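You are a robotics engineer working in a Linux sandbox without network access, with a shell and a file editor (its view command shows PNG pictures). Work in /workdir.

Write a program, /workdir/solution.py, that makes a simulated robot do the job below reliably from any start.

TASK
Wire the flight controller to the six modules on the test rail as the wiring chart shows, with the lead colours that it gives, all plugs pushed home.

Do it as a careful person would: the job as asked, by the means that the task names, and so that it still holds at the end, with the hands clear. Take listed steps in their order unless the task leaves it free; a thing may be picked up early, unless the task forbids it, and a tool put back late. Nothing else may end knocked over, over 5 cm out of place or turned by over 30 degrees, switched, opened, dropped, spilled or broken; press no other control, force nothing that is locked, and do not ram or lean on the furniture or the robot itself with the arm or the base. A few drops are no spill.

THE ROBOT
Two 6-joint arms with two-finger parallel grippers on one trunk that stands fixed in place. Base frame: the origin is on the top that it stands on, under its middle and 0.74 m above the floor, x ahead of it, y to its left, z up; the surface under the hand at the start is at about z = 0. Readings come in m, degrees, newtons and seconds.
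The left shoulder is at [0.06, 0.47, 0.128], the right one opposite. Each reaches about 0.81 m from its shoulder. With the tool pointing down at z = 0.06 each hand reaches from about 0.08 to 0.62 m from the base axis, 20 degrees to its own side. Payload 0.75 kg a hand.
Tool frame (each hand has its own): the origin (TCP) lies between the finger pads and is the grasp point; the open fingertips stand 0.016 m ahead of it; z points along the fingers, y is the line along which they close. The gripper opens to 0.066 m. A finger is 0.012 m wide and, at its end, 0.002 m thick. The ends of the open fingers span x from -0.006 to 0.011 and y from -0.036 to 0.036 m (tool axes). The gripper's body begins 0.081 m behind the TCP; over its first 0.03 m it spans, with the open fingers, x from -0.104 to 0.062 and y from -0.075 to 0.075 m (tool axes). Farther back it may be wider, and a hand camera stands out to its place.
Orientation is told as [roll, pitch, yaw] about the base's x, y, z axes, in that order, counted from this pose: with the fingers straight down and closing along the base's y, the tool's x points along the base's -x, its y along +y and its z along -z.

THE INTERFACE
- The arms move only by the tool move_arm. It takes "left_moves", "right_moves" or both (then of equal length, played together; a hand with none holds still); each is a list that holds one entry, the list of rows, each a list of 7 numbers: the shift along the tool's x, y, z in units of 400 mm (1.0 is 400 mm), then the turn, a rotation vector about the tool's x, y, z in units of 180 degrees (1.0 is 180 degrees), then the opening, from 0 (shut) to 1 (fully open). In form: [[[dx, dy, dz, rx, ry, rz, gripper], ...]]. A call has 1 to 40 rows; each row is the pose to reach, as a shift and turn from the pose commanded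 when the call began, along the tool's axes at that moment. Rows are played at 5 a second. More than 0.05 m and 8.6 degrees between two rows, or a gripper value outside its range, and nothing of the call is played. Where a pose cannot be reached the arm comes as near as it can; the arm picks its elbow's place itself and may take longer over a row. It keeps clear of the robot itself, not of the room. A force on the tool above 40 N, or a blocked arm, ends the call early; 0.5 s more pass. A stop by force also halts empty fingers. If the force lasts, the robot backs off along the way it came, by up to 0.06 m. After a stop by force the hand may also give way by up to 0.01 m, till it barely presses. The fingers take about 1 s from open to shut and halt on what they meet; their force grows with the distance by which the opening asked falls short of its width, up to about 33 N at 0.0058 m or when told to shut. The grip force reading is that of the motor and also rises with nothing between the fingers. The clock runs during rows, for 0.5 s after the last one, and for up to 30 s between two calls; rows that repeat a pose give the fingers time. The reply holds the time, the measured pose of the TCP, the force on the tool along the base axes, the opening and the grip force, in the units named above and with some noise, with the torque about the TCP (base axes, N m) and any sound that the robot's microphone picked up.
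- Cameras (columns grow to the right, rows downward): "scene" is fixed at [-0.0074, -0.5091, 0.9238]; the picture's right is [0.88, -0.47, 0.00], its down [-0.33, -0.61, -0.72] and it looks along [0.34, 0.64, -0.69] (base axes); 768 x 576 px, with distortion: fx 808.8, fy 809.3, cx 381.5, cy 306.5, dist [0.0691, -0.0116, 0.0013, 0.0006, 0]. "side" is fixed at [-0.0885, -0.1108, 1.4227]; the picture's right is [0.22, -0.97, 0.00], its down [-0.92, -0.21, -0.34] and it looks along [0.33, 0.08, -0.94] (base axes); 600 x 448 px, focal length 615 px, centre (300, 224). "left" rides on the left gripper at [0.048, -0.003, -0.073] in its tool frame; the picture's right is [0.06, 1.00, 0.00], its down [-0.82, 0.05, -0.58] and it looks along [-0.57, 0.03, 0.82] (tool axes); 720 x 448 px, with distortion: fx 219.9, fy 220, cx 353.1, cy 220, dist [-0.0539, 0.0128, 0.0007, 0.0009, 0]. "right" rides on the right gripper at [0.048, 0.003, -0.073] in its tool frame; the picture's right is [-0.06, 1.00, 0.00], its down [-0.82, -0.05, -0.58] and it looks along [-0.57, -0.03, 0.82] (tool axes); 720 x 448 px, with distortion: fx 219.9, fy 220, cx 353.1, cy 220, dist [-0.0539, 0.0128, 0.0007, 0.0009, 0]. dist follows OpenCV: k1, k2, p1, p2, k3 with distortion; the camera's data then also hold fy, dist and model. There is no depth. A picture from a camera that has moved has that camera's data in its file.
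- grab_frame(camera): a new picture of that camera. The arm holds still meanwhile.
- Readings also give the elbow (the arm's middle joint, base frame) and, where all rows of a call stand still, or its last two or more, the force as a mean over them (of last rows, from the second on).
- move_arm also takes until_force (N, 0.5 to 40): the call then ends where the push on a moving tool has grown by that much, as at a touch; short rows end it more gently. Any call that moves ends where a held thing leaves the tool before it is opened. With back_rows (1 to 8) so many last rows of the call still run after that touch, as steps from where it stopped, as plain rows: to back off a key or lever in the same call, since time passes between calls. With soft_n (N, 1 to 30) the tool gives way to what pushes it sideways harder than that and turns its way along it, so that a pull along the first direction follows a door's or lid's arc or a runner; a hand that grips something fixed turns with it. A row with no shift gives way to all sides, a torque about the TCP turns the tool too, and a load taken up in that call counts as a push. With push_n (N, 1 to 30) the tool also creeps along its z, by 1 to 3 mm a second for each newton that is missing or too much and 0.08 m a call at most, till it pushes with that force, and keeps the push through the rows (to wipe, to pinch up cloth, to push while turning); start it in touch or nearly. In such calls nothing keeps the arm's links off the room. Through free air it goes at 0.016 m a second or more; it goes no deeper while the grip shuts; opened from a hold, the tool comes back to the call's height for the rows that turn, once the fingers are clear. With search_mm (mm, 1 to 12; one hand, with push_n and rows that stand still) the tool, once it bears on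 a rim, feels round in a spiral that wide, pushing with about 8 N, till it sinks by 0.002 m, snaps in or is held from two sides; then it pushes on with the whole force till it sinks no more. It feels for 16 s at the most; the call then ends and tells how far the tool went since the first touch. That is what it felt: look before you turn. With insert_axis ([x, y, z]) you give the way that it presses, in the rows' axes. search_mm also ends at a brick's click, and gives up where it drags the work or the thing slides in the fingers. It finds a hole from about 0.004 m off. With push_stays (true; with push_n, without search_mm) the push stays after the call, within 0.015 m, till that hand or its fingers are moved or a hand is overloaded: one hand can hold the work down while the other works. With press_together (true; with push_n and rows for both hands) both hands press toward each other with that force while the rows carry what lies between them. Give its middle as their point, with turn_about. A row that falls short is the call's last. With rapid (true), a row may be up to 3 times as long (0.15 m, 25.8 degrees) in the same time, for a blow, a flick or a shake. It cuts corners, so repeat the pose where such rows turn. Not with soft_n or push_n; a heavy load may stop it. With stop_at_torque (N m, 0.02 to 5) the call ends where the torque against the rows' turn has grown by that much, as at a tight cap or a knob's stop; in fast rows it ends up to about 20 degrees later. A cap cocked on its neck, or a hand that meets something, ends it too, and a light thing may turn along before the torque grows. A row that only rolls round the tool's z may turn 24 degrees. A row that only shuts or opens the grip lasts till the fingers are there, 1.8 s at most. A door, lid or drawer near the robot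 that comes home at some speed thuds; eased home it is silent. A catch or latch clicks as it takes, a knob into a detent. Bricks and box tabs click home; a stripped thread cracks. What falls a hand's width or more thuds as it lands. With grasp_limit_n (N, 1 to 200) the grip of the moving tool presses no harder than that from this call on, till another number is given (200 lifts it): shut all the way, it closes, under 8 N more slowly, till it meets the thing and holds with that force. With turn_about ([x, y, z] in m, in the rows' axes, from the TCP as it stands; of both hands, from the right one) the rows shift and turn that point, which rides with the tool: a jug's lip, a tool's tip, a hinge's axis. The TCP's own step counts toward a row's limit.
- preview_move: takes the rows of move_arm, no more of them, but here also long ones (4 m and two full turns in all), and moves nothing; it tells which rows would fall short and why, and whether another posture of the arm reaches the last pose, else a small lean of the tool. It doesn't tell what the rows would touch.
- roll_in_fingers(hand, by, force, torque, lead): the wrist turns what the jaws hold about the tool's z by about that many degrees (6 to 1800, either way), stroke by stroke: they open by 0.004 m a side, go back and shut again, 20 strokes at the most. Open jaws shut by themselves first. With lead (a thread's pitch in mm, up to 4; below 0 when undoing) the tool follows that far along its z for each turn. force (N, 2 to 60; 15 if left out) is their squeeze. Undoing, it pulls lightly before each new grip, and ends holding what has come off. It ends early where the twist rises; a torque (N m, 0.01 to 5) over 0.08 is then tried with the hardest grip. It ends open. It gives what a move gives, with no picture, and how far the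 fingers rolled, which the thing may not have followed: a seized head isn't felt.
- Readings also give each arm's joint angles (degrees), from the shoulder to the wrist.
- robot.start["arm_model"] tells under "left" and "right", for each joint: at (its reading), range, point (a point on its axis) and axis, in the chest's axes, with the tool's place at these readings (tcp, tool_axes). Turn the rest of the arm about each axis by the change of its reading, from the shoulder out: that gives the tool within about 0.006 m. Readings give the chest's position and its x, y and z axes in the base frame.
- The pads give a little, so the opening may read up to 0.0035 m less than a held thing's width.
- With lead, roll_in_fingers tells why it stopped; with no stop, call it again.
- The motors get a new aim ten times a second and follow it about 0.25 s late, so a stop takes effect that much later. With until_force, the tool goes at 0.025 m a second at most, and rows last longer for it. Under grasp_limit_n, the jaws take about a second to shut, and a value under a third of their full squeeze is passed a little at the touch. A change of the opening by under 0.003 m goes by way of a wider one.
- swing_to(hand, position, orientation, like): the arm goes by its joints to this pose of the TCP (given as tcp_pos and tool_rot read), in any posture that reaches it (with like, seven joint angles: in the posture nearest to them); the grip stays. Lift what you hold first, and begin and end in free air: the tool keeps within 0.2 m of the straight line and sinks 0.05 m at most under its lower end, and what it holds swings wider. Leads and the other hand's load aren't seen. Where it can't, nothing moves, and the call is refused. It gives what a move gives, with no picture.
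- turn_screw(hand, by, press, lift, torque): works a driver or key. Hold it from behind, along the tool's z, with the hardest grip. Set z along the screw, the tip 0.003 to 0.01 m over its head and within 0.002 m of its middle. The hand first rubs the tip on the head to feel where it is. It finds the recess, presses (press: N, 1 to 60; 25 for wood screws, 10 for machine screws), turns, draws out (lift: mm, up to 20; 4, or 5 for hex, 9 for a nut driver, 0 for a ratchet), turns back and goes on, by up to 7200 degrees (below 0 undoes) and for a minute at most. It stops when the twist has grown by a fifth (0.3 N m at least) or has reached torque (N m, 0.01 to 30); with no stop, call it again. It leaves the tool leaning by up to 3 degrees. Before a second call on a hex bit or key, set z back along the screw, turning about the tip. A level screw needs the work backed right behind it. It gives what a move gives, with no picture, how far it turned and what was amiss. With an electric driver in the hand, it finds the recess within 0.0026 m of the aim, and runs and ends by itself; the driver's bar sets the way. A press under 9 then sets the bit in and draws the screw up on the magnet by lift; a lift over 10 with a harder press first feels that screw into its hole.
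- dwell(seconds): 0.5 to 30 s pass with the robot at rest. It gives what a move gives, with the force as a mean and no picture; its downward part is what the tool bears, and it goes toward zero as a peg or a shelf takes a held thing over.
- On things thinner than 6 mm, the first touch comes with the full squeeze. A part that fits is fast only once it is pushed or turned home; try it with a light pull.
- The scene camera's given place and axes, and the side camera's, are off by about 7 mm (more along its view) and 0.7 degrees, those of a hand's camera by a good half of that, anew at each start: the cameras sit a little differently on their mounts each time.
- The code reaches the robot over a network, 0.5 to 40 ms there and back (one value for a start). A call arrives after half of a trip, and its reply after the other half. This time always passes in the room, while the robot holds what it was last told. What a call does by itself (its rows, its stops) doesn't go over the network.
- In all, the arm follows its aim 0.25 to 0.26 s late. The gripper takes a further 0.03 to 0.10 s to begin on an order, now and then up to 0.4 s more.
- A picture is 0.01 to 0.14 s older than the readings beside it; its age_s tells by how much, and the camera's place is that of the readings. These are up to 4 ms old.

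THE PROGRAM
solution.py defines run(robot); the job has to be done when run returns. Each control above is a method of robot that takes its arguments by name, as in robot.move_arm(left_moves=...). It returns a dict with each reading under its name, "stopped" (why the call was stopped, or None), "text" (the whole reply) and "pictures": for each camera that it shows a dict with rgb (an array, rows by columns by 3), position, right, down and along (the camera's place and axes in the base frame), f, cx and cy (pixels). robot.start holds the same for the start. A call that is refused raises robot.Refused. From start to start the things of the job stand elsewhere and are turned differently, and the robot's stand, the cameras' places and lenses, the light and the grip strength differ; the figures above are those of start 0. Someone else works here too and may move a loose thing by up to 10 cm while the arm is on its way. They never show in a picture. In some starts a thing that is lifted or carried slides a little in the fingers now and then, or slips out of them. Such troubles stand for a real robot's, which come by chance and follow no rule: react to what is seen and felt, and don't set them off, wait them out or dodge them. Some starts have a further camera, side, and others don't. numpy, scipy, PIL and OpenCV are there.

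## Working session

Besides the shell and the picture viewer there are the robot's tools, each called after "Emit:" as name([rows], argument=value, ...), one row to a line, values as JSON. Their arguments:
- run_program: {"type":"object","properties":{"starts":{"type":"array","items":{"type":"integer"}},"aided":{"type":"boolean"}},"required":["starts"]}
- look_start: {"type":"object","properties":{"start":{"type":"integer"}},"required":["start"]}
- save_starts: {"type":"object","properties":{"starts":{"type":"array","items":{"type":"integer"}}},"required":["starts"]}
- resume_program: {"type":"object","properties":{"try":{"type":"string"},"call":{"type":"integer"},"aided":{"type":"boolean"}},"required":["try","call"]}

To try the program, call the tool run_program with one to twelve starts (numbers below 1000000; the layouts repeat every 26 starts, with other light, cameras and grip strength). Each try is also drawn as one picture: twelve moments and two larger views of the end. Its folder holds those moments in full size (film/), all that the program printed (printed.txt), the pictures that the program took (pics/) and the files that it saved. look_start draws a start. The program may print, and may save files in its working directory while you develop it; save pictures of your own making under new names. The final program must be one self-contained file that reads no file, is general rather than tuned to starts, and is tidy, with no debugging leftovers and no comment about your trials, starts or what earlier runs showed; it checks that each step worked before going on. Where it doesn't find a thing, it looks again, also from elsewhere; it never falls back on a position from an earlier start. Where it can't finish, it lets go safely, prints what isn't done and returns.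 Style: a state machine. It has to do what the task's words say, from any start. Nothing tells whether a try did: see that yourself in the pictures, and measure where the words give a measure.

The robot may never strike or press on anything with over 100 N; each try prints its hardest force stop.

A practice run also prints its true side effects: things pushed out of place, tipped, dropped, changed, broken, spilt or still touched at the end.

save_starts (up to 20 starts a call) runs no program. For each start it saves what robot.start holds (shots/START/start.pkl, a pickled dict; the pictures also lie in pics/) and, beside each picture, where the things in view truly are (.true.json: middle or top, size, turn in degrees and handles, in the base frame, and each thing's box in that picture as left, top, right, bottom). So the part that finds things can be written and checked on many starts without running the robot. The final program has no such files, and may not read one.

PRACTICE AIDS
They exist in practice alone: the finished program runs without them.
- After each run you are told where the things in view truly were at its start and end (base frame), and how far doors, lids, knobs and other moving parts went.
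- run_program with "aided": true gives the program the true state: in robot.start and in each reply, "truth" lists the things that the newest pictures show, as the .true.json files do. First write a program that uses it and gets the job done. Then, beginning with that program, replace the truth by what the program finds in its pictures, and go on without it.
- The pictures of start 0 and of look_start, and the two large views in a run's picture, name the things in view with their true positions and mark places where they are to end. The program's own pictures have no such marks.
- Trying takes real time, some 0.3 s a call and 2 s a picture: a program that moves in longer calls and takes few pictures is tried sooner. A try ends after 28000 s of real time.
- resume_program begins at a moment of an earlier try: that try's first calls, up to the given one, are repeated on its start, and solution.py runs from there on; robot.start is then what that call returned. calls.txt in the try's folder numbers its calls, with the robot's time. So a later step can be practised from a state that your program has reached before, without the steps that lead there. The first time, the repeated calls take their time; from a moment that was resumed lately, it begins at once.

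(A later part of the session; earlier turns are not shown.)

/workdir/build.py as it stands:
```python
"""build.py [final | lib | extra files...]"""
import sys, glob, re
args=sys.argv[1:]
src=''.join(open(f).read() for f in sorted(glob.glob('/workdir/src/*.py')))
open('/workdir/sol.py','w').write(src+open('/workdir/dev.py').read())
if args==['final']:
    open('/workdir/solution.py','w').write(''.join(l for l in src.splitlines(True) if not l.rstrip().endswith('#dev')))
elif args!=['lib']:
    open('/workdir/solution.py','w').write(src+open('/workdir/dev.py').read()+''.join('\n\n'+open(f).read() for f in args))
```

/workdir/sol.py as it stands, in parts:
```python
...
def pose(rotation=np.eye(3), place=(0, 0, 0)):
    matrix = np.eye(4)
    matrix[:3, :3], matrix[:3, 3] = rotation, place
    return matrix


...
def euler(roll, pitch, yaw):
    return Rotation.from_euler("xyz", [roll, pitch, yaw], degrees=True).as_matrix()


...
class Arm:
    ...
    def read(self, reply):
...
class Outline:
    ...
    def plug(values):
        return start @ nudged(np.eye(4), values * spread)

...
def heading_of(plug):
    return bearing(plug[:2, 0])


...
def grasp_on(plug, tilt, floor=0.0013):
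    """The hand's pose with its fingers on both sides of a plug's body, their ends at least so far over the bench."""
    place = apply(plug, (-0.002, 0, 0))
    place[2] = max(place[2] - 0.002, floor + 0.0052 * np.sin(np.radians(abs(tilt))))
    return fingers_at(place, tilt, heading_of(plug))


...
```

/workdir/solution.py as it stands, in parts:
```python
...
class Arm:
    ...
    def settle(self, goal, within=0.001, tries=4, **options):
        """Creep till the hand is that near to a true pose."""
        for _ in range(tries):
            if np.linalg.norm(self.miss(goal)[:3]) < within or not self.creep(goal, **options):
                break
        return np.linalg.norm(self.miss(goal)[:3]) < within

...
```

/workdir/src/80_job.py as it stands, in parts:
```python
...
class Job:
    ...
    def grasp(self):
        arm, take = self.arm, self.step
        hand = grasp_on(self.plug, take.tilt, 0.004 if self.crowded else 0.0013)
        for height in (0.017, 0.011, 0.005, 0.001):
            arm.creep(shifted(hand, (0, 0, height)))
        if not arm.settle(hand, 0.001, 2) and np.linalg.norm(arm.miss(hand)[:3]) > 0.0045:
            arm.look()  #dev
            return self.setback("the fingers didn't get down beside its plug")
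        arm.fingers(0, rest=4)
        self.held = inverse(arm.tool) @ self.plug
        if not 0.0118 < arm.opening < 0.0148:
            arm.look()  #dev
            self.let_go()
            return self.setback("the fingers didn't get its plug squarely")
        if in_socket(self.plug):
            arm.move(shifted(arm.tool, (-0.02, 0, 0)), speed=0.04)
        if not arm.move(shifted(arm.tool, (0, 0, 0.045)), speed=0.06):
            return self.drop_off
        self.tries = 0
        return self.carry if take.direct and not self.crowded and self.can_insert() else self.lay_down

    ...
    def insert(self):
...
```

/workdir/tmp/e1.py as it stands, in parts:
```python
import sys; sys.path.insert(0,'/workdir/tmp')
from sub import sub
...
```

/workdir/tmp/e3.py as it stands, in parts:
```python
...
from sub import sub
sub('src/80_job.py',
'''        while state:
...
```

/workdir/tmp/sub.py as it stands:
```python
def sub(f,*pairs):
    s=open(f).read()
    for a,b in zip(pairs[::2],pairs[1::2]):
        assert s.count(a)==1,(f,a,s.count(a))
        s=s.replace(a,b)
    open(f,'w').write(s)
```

View /workdir/runs/028_start142/film.png

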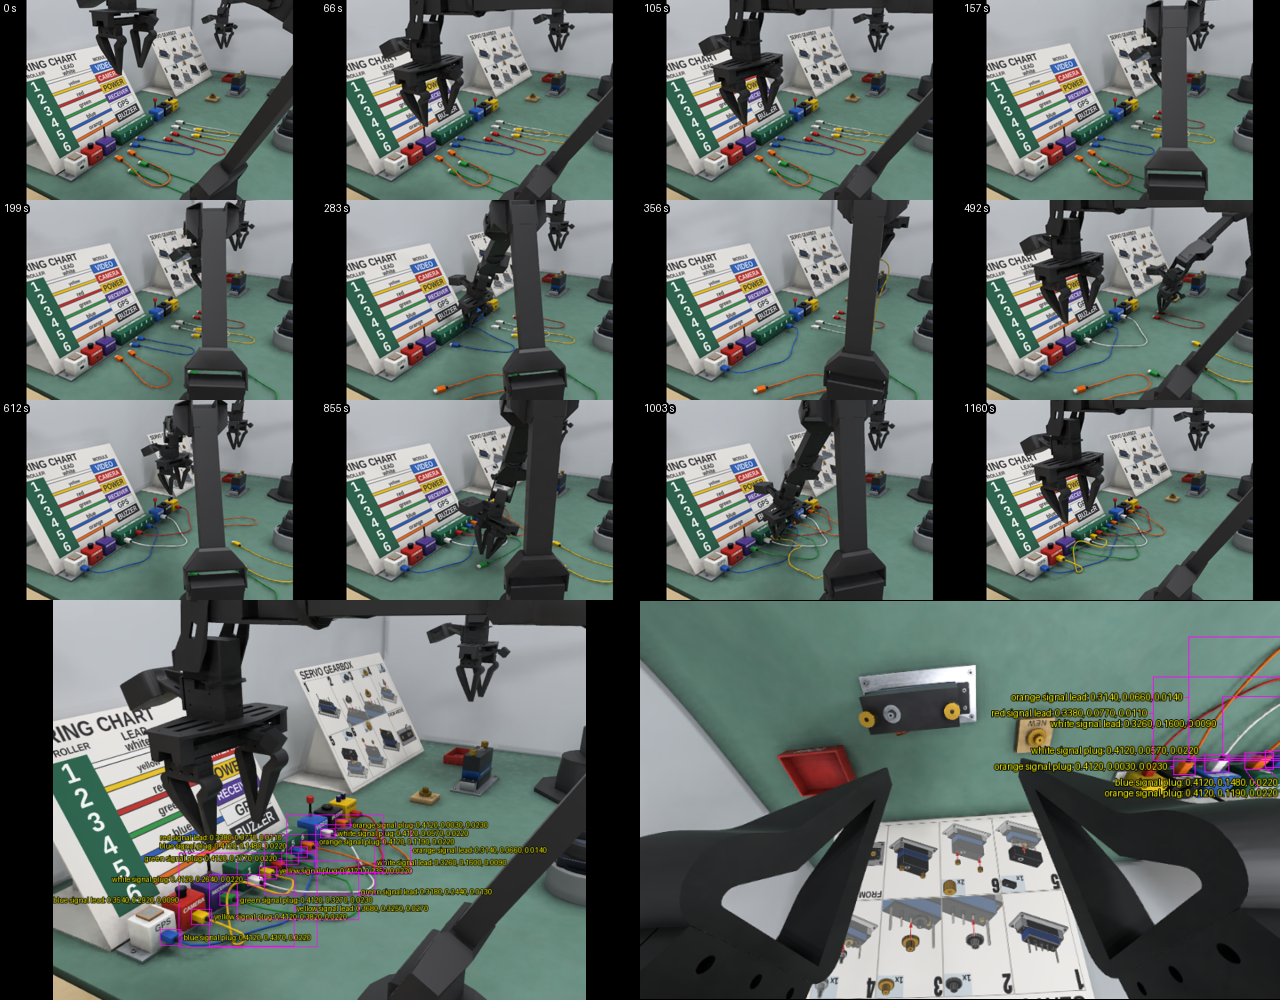

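```bash
cd /workdir; for d in runs/028_*; do echo $d; grep "# verify" $d/log.txt | tail -12 | awk '{printf "%s%s:%s/%s ", substr($3,1,1),$4,$6,$7} END{print ""}'; grep -c "# in " $d/log.txt; grep "# END" $d/log.txt; grep -c FAULT $d/log.txt; grep -o "heard[^|]*" $d/log.txt | sort | uniq -c; tail -1 $d/log.txt | cut -c1-100; grep "^==" $d/log.txt | tail -1; done; ls runs/028_start142; cat runs/028_start142/printed.txt
```

```text
runs/028_start128
b6:-0.2/0.96 y7:-0.1/0.94 g8:-0.4/0.96 w0:-0.0/0.94 y1:-0.0/0.93 r2:-0.6/0.95 g3:0.1/0.84 b4:0.2/0.95 o5:-0.2/0.94 w9:-0.3/0.96 o10:0.1/0.9 r11:-0.1/0.9 
14
# END 18 {'orange': 1, 'green': 1, 'red': 2, 'yellow': 1} {}
0
     12 heard: snap 
# END 18 {'orange': 1, 'green': 1, 'red': 2, 'yellow': 1} {}
== report call 786 t 2081 mem [426, 282]
runs/028_start129
b6:-0.7/0.92 y7:-0.4/0.94 g8:-0.2/0.93 w0:0.5/0.88 y1:-0.0/0.9 r2:-0.3/0.89 g3:-0.4/0.92 b4:0.2/0.9 o5:-0.4/0.92 w9:0.4/0.94 o10:-0.5/0.87 r11:-0.6/0.89 
15
# END 32 {'blue': 1, 'red': 3, 'white': 1, 'yellow': 4, 'orange': 3, 'green': 1} {'orange': 2, 'red': 2, 'yellow': 1}
0
     12 heard: snap 
# END 32 {'blue': 1, 'red': 3, 'white': 1, 'yellow': 4, 'orange': 3, 'green': 1} {'orange': 2, 'red'
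== report call 1066 t 2900 mem [334, 216]
runs/028_start133
b6:-1.0/0.92 y7:-0.5/0.91 g8:-0.1/0.94 w0:-0.3/0.91 y1:0.2/0.89 r2:0.1/0.9 g3:-0.4/0.87 b4:0.1/0.9 o5:0.5/0.91 w9:0.6/0.92 o10:1.1/0.86 r11:-0.1/0.9 
12
# END 22 {'blue': 1, 'red': 1, 'yellow': 3, 'orange': 1, 'green': 2} {'orange': 1}
0
     12 heard: snap 
# END 22 {'blue': 1, 'red': 1, 'yellow': 3, 'orange': 1, 'green': 2} {'orange': 1}
== report call 796 t 1999 mem [335, 211]
runs/028_start135
b6:-0.3/0.95 y7:0.1/0.93 g8:-0.1/0.96 w0:-0.2/0.91 y1:-0.1/0.9 r2:-0.0/0.92 g3:-0.5/0.84 b4:-0.6/0.94 o5:-0.2/0.93 w9:-0.2/0.95 o10:0.0/0.9 r11:-0.5/0.9 
14
# END 22 {'white': 1, 'orange': 1, 'yellow': 1, 'blue': 2, 'red': 3, 'green': 1} {}
0
     12 heard: snap 
# END 22 {'white': 1, 'orange': 1, 'yellow': 1, 'blue': 2, 'red': 3, 'green': 1} {}
== report call 796 t 2161 mem [331, 226]
runs/028_start137
b6:-0.6/0.92 y7:-0.3/0.93 g8:-0.3/0.94 w0:-0.1/0.91 y1:-0.2/0.9 r2:-0.2/0.91 g3:-0.5/0.85 b4:0.1/0.91 o5:0.3/0.92 w9:-0.0/0.93 o10:-0.2/0.88 r11:-0.3/0.9 
13
# END 28 {'red': 2, 'green': 2, 'orange': 3, 'white': 4, 'yellow': 2} {'red': 1, 'orange': 1}
0
     12 heard: snap 
# END 28 {'red': 2, 'green': 2, 'orange': 3, 'white': 4, 'yellow': 2} {'red': 1, 'orange': 1}
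== report call 927 t 2480 mem [340, 238]
runs/028_start138
b6:-0.1/0.92 y7:0.3/0.93 g8:-0.2/0.94 w0:0.2/0.88 y1:0.1/0.92 r2:-0.1/0.93 g3:-0.3/0.92 b4:0.1/0.91 o5:0.6/0.93 w9:1.0/0.93 o10:0.7/0.9 r11:1.2/0.91 
12
# END 25 {'red': 3, 'white': 2, 'orange': 3, 'blue': 1, 'green': 2, 'yellow': 1} {}
0
     12 heard: snap 
# END 25 {'red': 3, 'white': 2, 'orange': 3, 'blue': 1, 'green': 2, 'yellow': 1} {}
== report call 855 t 2216 mem [340, 246]
runs/028_start142
b6:-0.2/0.94 y7:0.1/0.93 g8:-0.5/0.78 w0:0.2/0.92 y1:-0.0/0.91 r2:-0.1/0.93 g3:-0.3/0.89 b4:-0.3/0.94 o5:-0.1/0.93 w9:0.1/0.94 o10:0.3/0.88 r11:-0.4/0.9 
13
# END 24 {'red': 1, 'green': 2, 'orange': 2, 'yellow': 4} {'yellow': 2}
0
     12 heard: snap 
# END 24 {'red': 1, 'green': 2, 'orange': 2, 'yellow': 4} {'yellow': 2}
== report call 859 t 2289 mem [336, 228]
runs/028_start146
b6:-0.4/0.9 y7:0.0/0.9 g8:0.1/0.93 w0:0.4/0.84 y1:0.3/0.86 r2:-0.1/0.87 g3:-0.3/0.79 b4:0.0/0.88 o5:0.4/0.88 w9:0.1/0.86 o10:-0.2/0.82 r11:-0.5/0.86 
12
# END 25 {'yellow': 3, 'blue': 1, 'white': 2, 'red': 1, 'orange': 2, 'green': 2} {'orange': 1}
0
     12 heard: snap 
# END 25 {'yellow': 3, 'blue': 1, 'white': 2, 'red': 1, 'orange': 2, 'green': 2} {'orange': 1}
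== report call 863 t 2269 mem [333, 239]
calls.txt
film
film.png
leads.txt
log.txt
pics
pk
printed.txt
solution.py
state
steps
yellow lead: its cable slipped or caught while it was lifted
yellow lead: its plug lies on its side or under a cable
All six leads are wired.
```

```bash
cd /workdir; grep -n "REFUSED" runs/028_*/log.txt | cut -c1-300; echo; for s in 142; do n=$(grep -n "SETBACK yellow its cable" runs/028_start$s/log.txt | cut -d: -f1); sed -n "$((n-28)),$((n+2))p" runs/028_start$s/log.txt | cut -c1-330; done; echo; for s in 133 137; do for n in $(grep -n "SETBACK.*get down" runs/028_start$s/log.txt | cut -d: -f1); do sed -n "$((n-16)),$((n))p" runs/028_start$s/log.txt | cut -c1-260; echo; done; done
```

```text
runs/028_start142/log.txt:1098:# REFUSED swing it found no way there; nothing moved
runs/028_start142/log.txt:1099:# REFUSED swing it found no way there; nothing moved
runs/028_start142/log.txt:1101:# REFUSED swing it found no way there; nothing moved
runs/028_start142/log.txt:1103:# REFUSED swing it found no way there; nothing moved

# course green 0.91 0.85
# course blue 0.86 0.86
# course orange 0.93 0.94
# options
# options yellow 32.6 Take yellow; yellow 6.5 Hoist yellow;
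# step yellow: lift yellow r yaw -12 to -30 [[-382, -70], [-412, 3], [-212, -112]]
656 mv l n4 [-156.6  274.4  222.5] [ 0.1 -0.2 -0.1] e[1.9 2.4 2.8] F[3.6 0.2 2.7] op66.0 sq0.1  
== pinch call 656 t 1752 mem [313, 228]
657 mv r n18 [-373.8  -77.1   51.2] [  0.3  24.8 -11.3] e[-2.7  6.2  4.4] F[0.9 1.5 1.5] op16.2 sq0.1  
658 pic right
# aside 0.0 0.97
659 mv r n3 [-373.9  -74.7   37.7] [  0.2  24.7 -11.7] e[-3.8  7.7  6.5] F[-0.2 -5.9  2. ] op16.2 sq0.0  
660 mv r n5 [-374.5  -73.8   19.5] [ -0.1  24.8 -11.6] e[-3.5  4.5  3.3] F[0.7 1.8 2.3] op16.2 sq0.1  
661 mv r n2 [-374.2  -73.4   17.4] [ -0.1  25.  -11.7] e[-4.   5.6 -0.9] F[-0.4 -8.2  6.3] op16.7 sq1.1  
662 mv r n1 [-374.4  -74.7   17. ] [  0.2  25.4 -11.5] e[-3.7  6.6 10.8] F[ 1.6 11.9  3.1] op15.8 sq0.1  
663 mv r n6 [-374.7  -77.1   17.1] [ -0.3  25.1 -11.5] e[-3.5  9.  10.7] F[1.9 8.8 4.1] op2.2 sq13.7 {'grasp_limit_n': 12} 
664 pic right
== hoist call 664 t 1769 mem [313, 228]
665 mv r n19 [-424.1  -86.1  273.1] [37.8 11.7 -7.7] e[-3.4  1.7 22.9] F[0.  7.1 1.3] op2.2 sq13.7  
666 mv r n16 [-232.2  -96.8  274.3] [ 14.3 -37.3  55. ] e[-3.5  0.3 19.7] F[ 2.6 10.   3.6] op1.8 sq13.2  
667 mv r n32 [-395.5   -5.2   50.9] [ 23.2 -30.5  53.1] e[-20.4  14.3 -27.8] F[-1.   0.   3.3] op1.8 sq13.0  right hand out of reach, approached as far as the arm can: row 29 (row 29: the arm would meet the robot's body; short by 0.005 m and 0.0 degrees)
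# REFUSED swing it found no way there; nothing moved
# REFUSED swing it found no way there; nothing moved
668 mv r n1 [-395.5   -5.3   50.4] [ 23.1 -30.5  53.1] e[-5.5  4.7 -8. ] F[-0.3  0.3  1.6] op1.8 sq12.6  right hand out of reach, approached as far as the arm can: row 1 (row 1: the arm would meet the robot's body; short by 0.01 m and 1.0 degrees)
# REFUSED swing it found no way there; nothing moved
669 mv r n4 [-396.5   -4.7   49.6] [ 23.4 -30.7  53.3] e[ 1.  -0.5  0.8] F[-0.6  2.2  1.7] op21.9 sq0.0 {'grasp_limit_n': 200} 
# REFUSED swing it found no way there; nothing moved
670 mv r n4 [-399.7  -14.9   67.1] [ 23.7 -30.3  52.8] e[-1.2  1.1 20.8] F[-0.7 10.6 -2.1] op21.9 sq0.0  
# SETBACK yellow its cable slipped or caught while it was lifted
== scan call 670 t 1803 mem [313, 228]
671 mv r n0 [-400.   -16.9   60.2] [ 23.1 -29.7  53.1] e[0.1 2.  6.9] F[ 1.2 -3.   0.4] op21.9 sq0.0 {'swing': 1} 

333 mv l n10 [-207.6  -81.6   81.4] [ -0.2 -20.1 -28.2] e[-0.5 -2.3  0.2] F[ 0.9 -1.1  2.4] op24.0 sq0.1  
334 pic left
# near [-191.3  -91.     6.1] [ -0.3   0.6 -28.8] 0.96; [-190.7  -90.6    4.2] [ 71.9   4.  -27.3] 0.85;
335 mv l n4 [-196.2  -89.4   45. ] [ -0.  -19.6 -28.8] e[ 3.6 -4.2  4.4] F[-2.2  4.8  1.9] op24.0 sq0.0  
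336 pic left
# close [-191.3  -91.1    5.8] [ -0.1   0.5 -28.6] 0.96
# over 0.0
# beside 0
== grasp call 336 t 957 mem [321, 285]
337 mv l n3 [-194.  -91.   39.] [ -0.4 -20.4 -28.1] e[ 0.1 -0.6  0.3] F[ 1.  -1.5  2.2] op24.0 sq0.0  
338 mv l n2 [-195.5  -90.    30.7] [ -0.2 -19.9 -28.7] e[ 0.7 -0.1  1. ] F[ 0.3 -0.9  2.2] op24.0 sq0.0  
339 mv l n2 [-195.9  -89.6   24.7] [ -0.4 -19.9 -28.8] e[0.8 0.3 1. ] F[ 0.3 -0.7  2.3] op24.0 sq0.0  
340 mv l n1 [-195.3  -88.6   20.9] [  0.1 -20.  -28.9] e[ 0.8 -0.1  0.9] F[-0.1 -1.1  3.2] op24.0 sq0.0  
341 mv l n1 [-194.4  -87.7   19.4] [  0.2 -20.2 -28.2] e[-0.1 -1.2  1.3] F[ 0.6 -1.2  2.6] op24.0 sq0.0  
342 mv l n3 [-194.7  -93.4   21.8] [ -0.5 -20.3 -28.6] e[ 3.2 -5.2  6.3] F[-2.4  4.9  0.9] op24.0 sq0.0  
343 pic left
# SETBACK orange the fingers didn't get down beside its plug

493 mv l n11 [-100.1 -181.5   84.8] [ -0.3 -20.1   0.1] e[ 1.  -0.   8.1] F[ 1.7 -3.   1.9] op24.3 sq0.0  
494 pic left
# near [ -84.2 -181.8    5.5] [ 0.2  0.6 -0.3] 0.98; [ -83.7 -181.8    3.9] [57.8  2.2 -0.8] 0.93;
495 mv l n5 [ -86.9 -179.3   39.4] [  0.4 -19.6  -0.2] e[3.7 0.2 8. ] F[-0.4  1.3  1.2] op24.3 sq0.1  
496 pic left
# close [ -84.1 -181.9    4.9] [-0.6  0.8 -0.5] 0.97
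# over 0.0
# beside 0
== grasp call 496 t 1450 mem [321, 277]
497 mv l n2 [ -86.7 -179.8   34.7] [  0.4 -19.5  -0.2] e[ 1.1 -1.   6.8] F[-0.4  0.1  1.4] op24.3 sq0.1  
498 mv l n1 [ -86.8 -180.4   30. ] [ -0.1 -19.7  -0.2] e[ 1.  -1.1  7.7] F[ 0.8 -3.   1.4] op24.3 sq0.0  
499 mv l n2 [ -86.5 -180.1   26.3] [ -0.2 -20.2   0.1] e[ 0.9 -0.9  4.2] F[ 0.9 -1.4  2.8] op24.3 sq0.0  
500 mv l n2 [ -87.9 -180.9   18.9] [ -0.  -20.1  -0.1] e[ 0.6 -1.4  6. ] F[ 0.5 -1.5  2.1] op24.3 sq0.0  
501 mv l n1 [ -87.9 -181.1   18.7] [ -0.1 -20.1  -0.1] e[ 0.1 -1.6  6.2] F[ 1.3 -1.1  3. ] op24.3 sq0.1  
502 mv l n4 [ -86.7 -187.4   22.5] [ -1.3 -20.7  -0.1] e[ 3.3 -4.4 13.8] F[-1.   2.6  1.3] op24.3 sq0.0  
503 pic left
# SETBACK red the fingers didn't get down beside its plug

741 mv l n21 [-254.  -201.8   78.7] [  -0.3  -30.1 -111.1] e[ 1.5 -0.9  4.7] F[ 1.1 -1.5  2.6] op24.4 sq0.0  
742 pic left
# near [-257.5 -219.7    5.4] [  -0.    -0.1 -111.1] 0.96; [-256.8 -218.6    5.4] [  69.6    4.4 -110. ] 0.91;
743 mv l n4 [-251.3 -212.8   41.8] [  -0.7  -29.9 -110.5] e[-0.4 -6.   9.3] F[-2.3  5.7  0.2] op24.4 sq0.1  
744 pic left
# close [-257.4 -219.9    5.2] [  -0.1    0.1 -111.3] 0.97
# over 0.0
# beside 0
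== grasp call 744 t 2038 mem [321, 277]
745 mv l n2 [-249.7 -214.2   38.2] [   0.6  -30.2 -111. ] e[-2.2 -1.5  4.2] F[ 0.7 -1.9  2.7] op24.4 sq0.0  
746 mv l n2 [-253.2 -213.6   31.2] [   0.1  -30.2 -111.1] e[-2.1 -1.3  3.8] F[ 1.1 -1.1  2.3] op24.4 sq0.0  
747 mv l n2 [-254.4 -212.8   26.2] [   0.   -30.1 -111.1] e[-2.  -1.8  2.2] F[ 0.6 -1.   3.2] op24.4 sq0.0  
748 mv l n2 [-255.4 -212.8   20.3] [   0.1  -29.8 -111.4] e[-1.3 -2.   2.7] F[ 1.3 -0.1  2. ] op24.4 sq0.1  
749 mv l n1 [-257.5 -213.1   18.9] [   0.2  -29.8 -111.5] e[-1.3 -2.6  2.9] F[ 1.5 -0.9  1.9] op24.4 sq0.1  
750 mv l n3 [-256.  -218.    21.9] [   0.5  -30.6 -111.7] e[ 1.6 -6.8  8.9] F[-2.5  5.5  1.3] op24.4 sq0.0  
751 pic left
# SETBACK orange the fingers didn't get down beside its plug
```

```bash
cd /workdir; python3 build.py lib; cat > tmp/t_g.py <<'EOF'
import os,re,glob
os.environ['OFFLINE']='1'
from sol import *
num=lambda s:[float(v) for v in re.findall(r'-?\d+\.?\d*(?:e-?\d+)?',s)]
rows=[]
for f in sorted(glob.glob('runs/02[368]_*/log.txt')):
    L=open(f).read().split('\n')
    for i,l in enumerate(L):
        if l.startswith('# step') and 'take' in l: tilt=int(l.split()[7])
        if l.startswith('# close'):
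            v=num(l); plug=pose(euler(*v[3:6]),np.array(v[:3])/1000)
        if l.startswith('# beside'): crowded=int(l.split()[2])>3
        if l.startswith('== grasp'):
            mv=[]
            for m in L[i+1:]:
                if ' mv ' in m and 'grasp_limit' not in m and 'swing' not in m: mv.append(np.array(num(m.split('[')[1])[:3]))
                elif 'swing' in m: continue
                else: break
            hand=grasp_on(plug,tilt,0.004 if crowded and plug[2,3]<0.009 else 0.0013)
            R=euler(0,0,heading_of(plug))
            rows.append([R.T@(p-hand[:3,3]*1000) for p in mv[3:]])
print(len(rows),Counter(len(r) for r in rows))
for k in (0,1):
    a=np.array([(np.linalg.norm(r[k]),np.linalg.norm(r[k+1])) for r in rows if len(r)>k+1])
    for lo,hi in ((0,1.5),(1.5,2),(2,2.5),(2.5,3),(3,4),(4,20)):
        s=a[(a[:,0]>=lo)&(a[:,0]<hi)]
        if len(s): print('step',k,lo,hi,len(s),'after: med %.1f p90 %.1f max %.1f worse %.2f'%(np.median(s[:,1]),np.percentile(s[:,1],90),s[:,1].max(),(s[:,1]>s[:,0]+0.3).mean()))
fin=np.array([r[-1] for r in rows if r]); print('final',np.percentile(fin,[1,10,50,90,99],axis=0).round(1))
fin=np.array([r[0] for r in rows if r]); print('first',np.percentile(fin,[1,10,50,90,99],axis=0).round(1))
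EOF
./py tmp/t_g.py
```

```text
411 Counter({3: 221, 2: 128, 1: 62})
step 0 0 1.5 153 after: med 1.0 p90 1.9 max 5.7 worse 0.22
step 0 1.5 2 112 after: med 1.3 p90 2.3 max 3.8 worse 0.18
step 0 2 2.5 38 after: med 1.6 p90 2.4 max 3.7 worse 0.08
step 0 2.5 3 16 after: med 1.8 p90 2.6 max 3.2 worse 0.06
step 0 3 4 15 after: med 2.7 p90 4.0 max 5.0 worse 0.13
step 0 4 20 15 after: med 5.2 p90 6.4 max 6.5 worse 0.00
step 1 0 1.5 87 after: med 1.4 p90 2.1 max 6.8 worse 0.34
step 1 1.5 2 66 after: med 1.7 p90 2.5 max 5.0 worse 0.27
step 1 2 2.5 25 after: med 2.0 p90 2.5 max 3.8 worse 0.16
step 1 2.5 3 15 after: med 2.3 p90 3.1 max 5.8 worse 0.13
step 1 3 4 15 after: med 2.7 p90 3.3 max 3.8 worse 0.00
step 1 4 20 13 after: med 5.4 p90 6.5 max 6.9 worse 0.15
final [[-1.8 -2.8 -2.4]
 [-0.8 -1.  -1.4]
 [ 0.1 -0.  -0.2]
 [ 1.   0.9  0.8]
 [ 2.6  4.8  2.6]]
first [[-2.1 -2.5 -1.4]
 [-0.9 -1.  -0. ]
 [ 0.1 -0.   1. ]
 [ 1.   1.2  1.9]
 [ 2.1  4.1  4.8]]
```

```bash
cd /workdir; cat > tmp/e2.py <<'EOF'
import sys; sys.path.insert(0,'/workdir/tmp')
from sub import sub
sub('src/80_job.py','arm.settle(hand, 0.001, 2) and','arm.settle(hand, 0.001, 2, slack=0.002) and')
EOF
python3 tmp/e2.py; python3 build.py final; python3 -m py_compile solution.py; grep -n "trace(\|#dev\|open(\|pickle" solution.py; python3 -m pyflakes solution.py 2>/dev/null; awk 'length>150' solution.py | wc -l; mkdir -p tmp/final_a; cp solution.py tmp/final_a/; cp -r src tmp/final_a/
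```

```text
2
```

Emit:
run_program(starts=[130,131,132,134,136,139,140,141])

```text
start 130: the program ran to its end; ended at 1257 s after 930 calls; force stops 0; side effects: none; picture: runs/029_start130/film.png
truly, at the start (base frame, m): blue signal lead middle [0.308, 0.17, 0.005]; blue signal plug middle [0.389, 0.229, 0.005], turned -71.0 degrees; blue signal plug middle [0.399, 0.214, 0.005], turned -52.0 degrees; yellow signal lead middle [0.479, -0.048, 0.023]; yellow signal plug middle [0.564, -0.054, 0.005], turned -130.0 degrees; yellow signal plug middle [0.562, -0.093, 0.006], turned -132.0 degrees; green signal lead middle [0.342, 0.481, 0.002]; green signal plug middle [0.439, 0.444, 0.005], turned -123.0 degrees; green signal plug middle [0.415, 0.407, 0.005], turned -123.0 degrees; white signal lead middle [0.222, 0.163, 0.003]; white signal plug middle [0.31, 0.024, 0.005], turned -154.0 degrees; white signal plug middle [0.07, 0.225, 0.005], turned 67.0 degrees; orange signal lead middle [0.337, 0.281, 0.002]; orange signal plug middle [0.431, 0.303, 0.005], turned -76.0 degrees; orange signal plug middle [0.442, 0.261, 0.005], turned -76.0 degrees; red signal lead middle [0.337, 0.14, 0.003]
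truly, at the end (base frame, m): blue signal lead middle [0.4, 0.293, 0.013]; blue signal plug middle [0.462, 0.437, 0.022], turned -90.0 degrees; blue signal plug middle [0.461, 0.149, 0.022], turned -92.0 degrees; yellow signal lead middle [0.378, 0.29, 0.024]; yellow signal plug middle [0.462, 0.382, 0.022], turned -90.0 degrees; yellow signal plug middle [0.462, 0.235, 0.022], turned -90.0 degrees; green signal lead middle [0.368, 0.252, 0.008]; green signal plug middle [0.462, 0.327, 0.022], turned -90.0 degrees; green signal plug middle [0.462, 0.177, 0.022], turned -90.0 degrees; white signal lead middle [0.396, 0.183, 0.018]; white signal plug middle [0.462, 0.264, 0.022], turned -90.0 degrees; white signal plug middle [0.461, 0.059, 0.023], turned -97.0 degrees; orange signal lead middle [0.39, 0.195, 0.033]; orange signal plug middle [0.461, 0.123, 0.023], turned -103.0 degrees; orange signal plug middle [0.287, 0.16, 0.005], turned -83.0 degrees; red signal lead middle [0.389, 0.074, 0.014]
orange lead: a plug is no longer home
Not wired: the orange lead(s).

start 131: the program ran to its end; ended at 1039 s after 775 calls; force stops 0; side effects: none; picture: runs/029_start131/film.png
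truly, at the start (base frame, m): blue signal lead middle [0.277, 0.226, 0.002]; blue signal plug middle [0.376, 0.254, 0.005], turned -86.0 degrees; blue signal plug middle [0.379, 0.211, 0.005], turned -86.0 degrees; yellow signal lead middle [0.319, -0.086, 0.002]; yellow signal plug middle [0.407, -0.031, 0.005], turned -70.0 degrees; yellow signal plug middle [0.422, -0.072, 0.005], turned -70.0 degrees; green signal lead middle [0.253, 0.37, 0.003]; green signal plug middle [0.333, 0.437, 0.005], turned -65.0 degrees; green signal plug middle [0.352, 0.399, 0.005], turned -64.0 degrees; white signal lead middle [0.346, 0.111, 0.003]; white signal plug middle [0.443, 0.073, 0.005], turned -124.0 degrees; white signal plug middle [0.419, 0.037, 0.005], turned -124.0 degrees; orange signal lead middle [0.313, 0.365, 0.002]; orange signal plug middle [0.418, 0.378, 0.005], turned -95.0 degrees; orange signal plug middle [0.41, 0.334, 0.005], turned -94.0 degrees; red signal lead middle [0.316, 0.161, 0.003]
truly, at the end (base frame, m): blue signal lead middle [0.4, 0.292, 0.014]; blue signal plug middle [0.462, 0.437, 0.022], turned -90.0 degrees; blue signal plug middle [0.462, 0.148, 0.022], turned -90.0 degrees; yellow signal lead middle [0.367, 0.304, 0.014]; yellow signal plug middle [0.462, 0.382, 0.023], turned -90.0 degrees; yellow signal plug middle [0.462, 0.235, 0.022], turned -90.0 degrees; green signal lead middle [0.367, 0.251, 0.01]; green signal plug middle [0.462, 0.327, 0.022], turned -90.0 degrees; green signal plug middle [0.462, 0.177, 0.022], turned -90.0 degrees; white signal lead middle [0.376, 0.161, 0.008]; white signal plug middle [0.462, 0.264, 0.022], turned -90.0 degrees; white signal plug middle [0.462, 0.057, 0.022], turned -90.0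 degrees; orange signal lead middle [0.364, 0.062, 0.01]; orange signal plug middle [0.462, 0.119, 0.022], turned -90.0 degrees; orange signal plug middle [0.462, 0.002, 0.021], turned -90.0 degrees; red signal lead middle [0.389, 0.077, 0.01]
All six leads are wired.

start 132: the program ran to its end; ended at 1035 s after 742 calls; force stops 0; side effects: none; picture: runs/029_start132/film.png
truly, at the start (base frame, m): blue signal lead middle [0.274, 0.251, 0.002]; blue signal plug middle [0.377, 0.24, 0.005], turned -108.0 degrees; blue signal plug middle [0.363, 0.198, 0.005], turned -109.0 degrees; yellow signal lead middle [0.323, -0.09, 0.002]; yellow signal plug middle [0.423, -0.062, 0.005], turned -87.0 degrees; yellow signal plug middle [0.425, -0.105, 0.005], turned -87.0 degrees; green signal lead middle [0.34, 0.504, 0.002]; green signal plug middle [0.441, 0.483, 0.005], turned -114.0 degrees; green signal plug middle [0.424, 0.443, 0.005], turned -114.0 degrees; white signal lead middle [0.208, 0.177, 0.002]; white signal plug middle [0.311, 0.192, 0.005], turned -94.0 degrees; white signal plug middle [0.308, 0.148, 0.005], turned -94.0 degrees; orange signal lead middle [0.227, 0.294, 0.003]; orange signal plug middle [0.32, 0.332, 0.005], turned -79.0 degrees; orange signal plug middle [0.332, 0.296, 0.005], turned -82.0 degrees; red signal lead middle [0.336, 0.114, 0.002]
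truly, at the end (base frame, m): blue signal lead middle [0.399, 0.292, 0.015]; blue signal plug middle [0.462, 0.437, 0.022], turned -90.0 degrees; blue signal plug middle [0.462, 0.148, 0.022], turned -90.0 degrees; yellow signal lead middle [0.368, 0.304, 0.01]; yellow signal plug middle [0.462, 0.382, 0.022], turned -90.0 degrees; yellow signal plug middle [0.462, 0.235, 0.022], turned -90.0 degrees; green signal lead middle [0.367, 0.251, 0.013]; green signal plug middle [0.462, 0.327, 0.022], turned -90.0 degrees; green signal plug middle [0.462, 0.177, 0.022], turned -90.0 degrees; white signal lead middle [0.376, 0.161, 0.009]; white signal plug middle [0.462, 0.264, 0.022], turned -90.0 degrees; white signal plug middle [0.462, 0.057, 0.022], turned -90.0 degrees; orange signal lead middle [0.365, 0.062, 0.011]; orange signal plug middle [0.462, 0.119, 0.022], turned -90.0 degrees; orange signal plug middle [0.462, 0.002, 0.022], turned -90.0 degrees; red signal lead middle [0.388, 0.077, 0.013]
blue lead: the fingers didn't get down beside its plug
All six leads are wired.

start 134: the program ran to its end; ended at 937 s after 715 calls; force stops 0; side effects: none; picture: runs/029_start134/film.png
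truly, at the start (base frame, m): blue signal lead middle [0.274, 0.227, 0.003]; blue signal plug middle [0.364, 0.278, 0.005], turned -72.0 degrees; blue signal plug middle [0.378, 0.236, 0.005], turned -72.0 degrees; yellow signal lead middle [0.282, -0.062, 0.002]; yellow signal plug middle [0.362, 0.003, 0.005], turned -64.0 degrees; yellow signal plug middle [0.382, -0.034, 0.005], turned -62.0 degrees; green signal lead middle [0.311, 0.429, 0.002]; green signal plug middle [0.415, 0.439, 0.005], turned -97.0 degrees; green signal plug middle [0.409, 0.395, 0.005], turned -97.0 degrees; white signal lead middle [0.338, 0.035, 0.002]; white signal plug middle [0.436, 0.07, 0.005], turned -82.0 degrees; white signal plug middle [0.442, 0.027, 0.005], turned -82.0 degrees; orange signal lead middle [0.341, 0.335, 0.002]; orange signal plug middle [0.445, 0.328, 0.005], turned -106.0 degrees; orange signal plug middle [0.432, 0.285, 0.005], turned -106.0 degrees; red signal lead middle [0.331, 0.202, 0.002]
truly, at the end (base frame, m): blue signal lead middle [0.401, 0.292, 0.01]; blue signal plug middle [0.462, 0.437, 0.022], turned -90.0 degrees; blue signal plug middle [0.462, 0.148, 0.022], turned -90.0 degrees; yellow signal lead middle [0.368, 0.304, 0.011]; yellow signal plug middle [0.462, 0.382, 0.022], turned -90.0 degrees; yellow signal plug middle [0.462, 0.235, 0.023], turned -90.0 degrees; green signal lead middle [0.367, 0.249, 0.01]; green signal plug middle [0.462, 0.327, 0.022], turned -90.0 degrees; green signal plug middle [0.462, 0.177, 0.022], turned -90.0 degrees; white signal lead middle [0.376, 0.16, 0.01]; white signal plug middle [0.462, 0.264, 0.022], turned -90.0 degrees; white signal plug middle [0.462, 0.057, 0.022], turned -90.0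 degrees; orange signal lead middle [0.364, 0.06, 0.009]; orange signal plug middle [0.462, 0.119, 0.022], turned -90.0 degrees; orange signal plug middle [0.462, 0.002, 0.022], turned -90.0 degrees; red signal lead middle [0.387, 0.076, 0.015]
All six leads are wired.

start 136: the program ran to its end; ended at 1097 s after 799 calls; force stops 0; side effects: none; picture: runs/029_start136/film.png
truly, at the start (base frame, m): blue signal lead middle [0.322, 0.267, 0.002]; blue signal plug middle [0.426, 0.264, 0.005], turned -104.0 degrees; blue signal plug middle [0.415, 0.221, 0.005], turned -104.0 degrees; yellow signal lead middle [0.34, -0.063, 0.002]; yellow signal plug middle [0.438, -0.031, 0.005], turned -84.0 degrees; yellow signal plug middle [0.443, -0.075, 0.005], turned -84.0 degrees; green signal lead middle [0.258, 0.356, 0.003]; green signal plug middle [0.333, 0.427, 0.005], turned -59.0 degrees; green signal plug middle [0.356, 0.389, 0.005], turned -59.0 degrees; white signal lead middle [0.285, 0.099, 0.004]; white signal plug middle [0.386, 0.069, 0.005], turned -120.0 degrees; white signal plug middle [0.361, 0.029, 0.005], turned -117.0 degrees; orange signal lead middle [0.329, 0.335, 0.002]; orange signal plug middle [0.433, 0.345, 0.005], turned -97.0 degrees; orange signal plug middle [0.427, 0.301, 0.005], turned -97.0 degrees; red signal lead middle [0.3, 0.105, 0.003]
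truly, at the end (base frame, m): blue signal lead middle [0.401, 0.291, 0.012]; blue signal plug middle [0.462, 0.437, 0.023], turned -90.0 degrees; blue signal plug middle [0.462, 0.148, 0.022], turned -90.0 degrees; yellow signal lead middle [0.367, 0.304, 0.01]; yellow signal plug middle [0.462, 0.382, 0.022], turned -90.0 degrees; yellow signal plug middle [0.462, 0.235, 0.022], turned -90.0 degrees; green signal lead middle [0.367, 0.254, 0.01]; green signal plug middle [0.462, 0.327, 0.022], turned -90.0 degrees; green signal plug middle [0.462, 0.177, 0.022], turned -90.0 degrees; white signal lead middle [0.377, 0.162, 0.008]; white signal plug middle [0.462, 0.264, 0.022], turned -90.0 degrees; white signal plug middle [0.462, 0.057, 0.022], turned -91.0 degrees; orange signal lead middle [0.364, 0.061, 0.009]; orange signal plug middle [0.462, 0.119, 0.022], turned -90.0 degrees; orange signal plug middle [0.462, 0.002, 0.021], turned -91.0 degrees; red signal lead middle [0.388, 0.077, 0.01]
All six leads are wired.

start 139: the program ran to its end; ended at 1100 s after 822 calls; force stops 0; side effects: none; picture: runs/029_start139/film.png
truly, at the start (base frame, m): blue signal lead middle [0.333, 0.233, 0.002]; blue signal plug middle [0.432, 0.266, 0.005], turned -84.0 degrees; blue signal plug middle [0.436, 0.222, 0.005], turned -84.0 degrees; yellow signal lead middle [0.355, -0.085, 0.002]; yellow signal plug middle [0.431, -0.014, 0.005], turned -59.0 degrees; yellow signal plug middle [0.454, -0.052, 0.005], turned -59.0 degrees; green signal lead middle [0.263, 0.368, 0.002]; green signal plug middle [0.343, 0.434, 0.005], turned -63.0 degrees; green signal plug middle [0.363, 0.395, 0.005], turned -63.0 degrees; white signal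 lead middle [0.343, 0.082, 0.002]; white signal plug middle [0.446, 0.081, 0.005], turned -103.0 degrees; white signal plug middle [0.436, 0.039, 0.005], turned -103.0 degrees; orange signal lead middle [0.334, 0.416, 0.006]; orange signal plug middle [0.433, 0.399, 0.005], turned -109.0 degrees; orange signal plug middle [0.419, 0.357, 0.005], turned -109.0 degrees; red signal lead middle [0.297, 0.144, 0.002]
truly, at the end (base frame, m): blue signal lead middle [0.4, 0.292, 0.011]; blue signal plug middle [0.462, 0.437, 0.022], turned -90.0 degrees; blue signal plug middle [0.462, 0.148, 0.022], turned -91.0 degrees; yellow signal lead middle [0.367, 0.308, 0.012]; yellow signal plug middle [0.462, 0.382, 0.022], turned -90.0 degrees; yellow signal plug middle [0.462, 0.235, 0.022], turned -90.0 degrees; green signal lead middle [0.368, 0.253, 0.011]; green signal plug middle [0.462, 0.327, 0.022], turned -90.0 degrees; green signal plug middle [0.462, 0.177, 0.022], turned -90.0 degrees; white signal lead middle [0.377, 0.161, 0.01]; white signal plug middle [0.462, 0.264, 0.022], turned -90.0 degrees; white signal plug middle [0.462, 0.057, 0.022], turned -90.0 degrees; orange signal lead middle [0.364, 0.064, 0.013]; orange signal plug middle [0.462, 0.119, 0.022], turned -90.0 degrees; orange signal plug middle [0.462, 0.002, 0.022], turned -90.0 degrees; red signal lead middle [0.388, 0.077, 0.012]
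white lead: its plug didn't go in
All six leads are wired.

start 140: the program ran to its end; ended at 1108 s after 796 calls; force stops 0; side effects: none; picture: runs/029_start140/film.png
truly, at the start (base frame, m): blue signal lead middle [0.344, 0.248, 0.002]; blue signal plug middle [0.448, 0.247, 0.005], turned -103.0 degrees; blue signal plug middle [0.438, 0.204, 0.005], turned -103.0 degrees; yellow signal lead middle [0.284, 0.0, 0.002]; yellow signal plug middle [0.382, -0.033, 0.005], turned -121.0 degrees; yellow signal plug middle [0.36, -0.07, 0.005], turned -121.0 degrees; green signal lead middle [0.336, 0.455, 0.002]; green signal plug middle [0.438, 0.474, 0.005], turned -92.0 degrees; green signal plug middle [0.436, 0.43, 0.005], turned -92.0 degrees; white signal lead middle [0.222, 0.151, 0.002]; white signal plug middle [0.325, 0.146, 0.005], turned -105.0 degrees; white signal plug middle [0.314, 0.104, 0.005], turned -105.0 degrees; orange signal lead middle [0.301, 0.328, 0.002]; orange signal plug middle [0.405, 0.328, 0.005], turned -102.0 degrees; orange signal plug middle [0.396, 0.285, 0.005], turned -102.0 degrees; red signal lead middle [0.345, 0.094, 0.004]
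truly, at the end (base frame, m): blue signal lead middle [0.401, 0.292, 0.01]; blue signal plug middle [0.462, 0.437, 0.022], turned -90.0 degrees; blue signal plug middle [0.462, 0.148, 0.022], turned -90.0 degrees; yellow signal lead middle [0.367, 0.305, 0.01]; yellow signal plug middle [0.462, 0.382, 0.022], turned -90.0 degrees; green signal lead middle [0.367, 0.251, 0.01]; green signal plug middle [0.462, 0.327, 0.022], turned -90.0 degrees; green signal plug middle [0.462, 0.177, 0.022], turned -90.0 degrees; white signal lead middle [0.375, 0.159, 0.009]; white signal plug middle [0.462, 0.264, 0.022], turned -90.0 degrees; white signal plug middle [0.462, 0.057, 0.021], turned -90.0 degrees; orange signal lead middle [0.364, 0.063, 0.011]; orange signal plug middle [0.462, 0.119, 0.022], turned -90.0 degrees; orange signal plug middle [0.462, 0.002, 0.023], turned -91.0 degrees; red signal lead middle [0.387, 0.077, 0.011]; red signal plug middle [0.462, 0.206, 0.022], turned -90.0 degrees
orange lead: its plug didn't go in
All six leads are wired.

start 141: the program ran to its end; ended at 1064 s after 776 calls; force stops 0; side effects: none; picture: runs/029_start141/film.png
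truly, at the start (base frame, m): blue signal lead middle [0.335, 0.292, 0.002]; blue signal plug middle [0.435, 0.264, 0.005], turned -118.0 degrees; blue signal plug middle [0.414, 0.226, 0.005], turned -118.0 degrees; yellow signal lead middle [0.206, 0.011, 0.003]; yellow signal plug middle [0.309, 0.006, 0.005], turned -105.0 degrees; yellow signal plug middle [0.298, -0.037, 0.005], turned -105.0 degrees; green signal lead middle [0.254, 0.447, 0.002]; green signal plug middle [0.357, 0.436, 0.005], turned -108.0 degrees; green signal plug middle [0.343, 0.395, 0.005], turned -108.0 degrees; white signal lead middle [0.248, 0.046, 0.003]; white signal plug middle [0.342, 0.09, 0.005], turned -77.0 degrees; white signal plug middle [0.352, 0.047, 0.005], turned -78.0 degrees; orange signal lead middle [0.336, 0.359, 0.003]; orange signal plug middle [0.439, 0.383, 0.005], turned -94.0 degrees; orange signal plug middle [0.436, 0.339, 0.005], turned -94.0 degrees; red signal lead middle [0.255, 0.221, 0.002]
truly, at the end (base frame, m): blue signal lead middle [0.401, 0.292, 0.012]; blue signal plug middle [0.462, 0.437, 0.022], turned -90.0 degrees; blue signal plug middle [0.462, 0.148, 0.022], turned -90.0 degrees; yellow signal lead middle [0.367, 0.302, 0.011]; yellow signal plug middle [0.462, 0.382, 0.022], turned -90.0 degrees; yellow signal plug middle [0.462, 0.235, 0.022], turned -90.0 degrees; green signal lead middle [0.367, 0.255, 0.014]; green signal plug middle [0.462, 0.327, 0.022], turned -90.0 degrees; green signal plug middle [0.462, 0.177, 0.022], turned -90.0 degrees; white signal lead middle [0.376, 0.16, 0.008]; white signal plug middle [0.462, 0.264, 0.022], turned -90.0 degrees; white signal plug middle [0.462, 0.057, 0.022], turned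 -90.0 degrees; orange signal lead middle [0.364, 0.057, 0.012]; orange signal plug middle [0.462, 0.119, 0.022], turned -90.0 degrees; orange signal plug middle [0.462, 0.002, 0.023], turned -90.0 degrees; red signal lead middle [0.389, 0.078, 0.01]
All six leads are wired.
```

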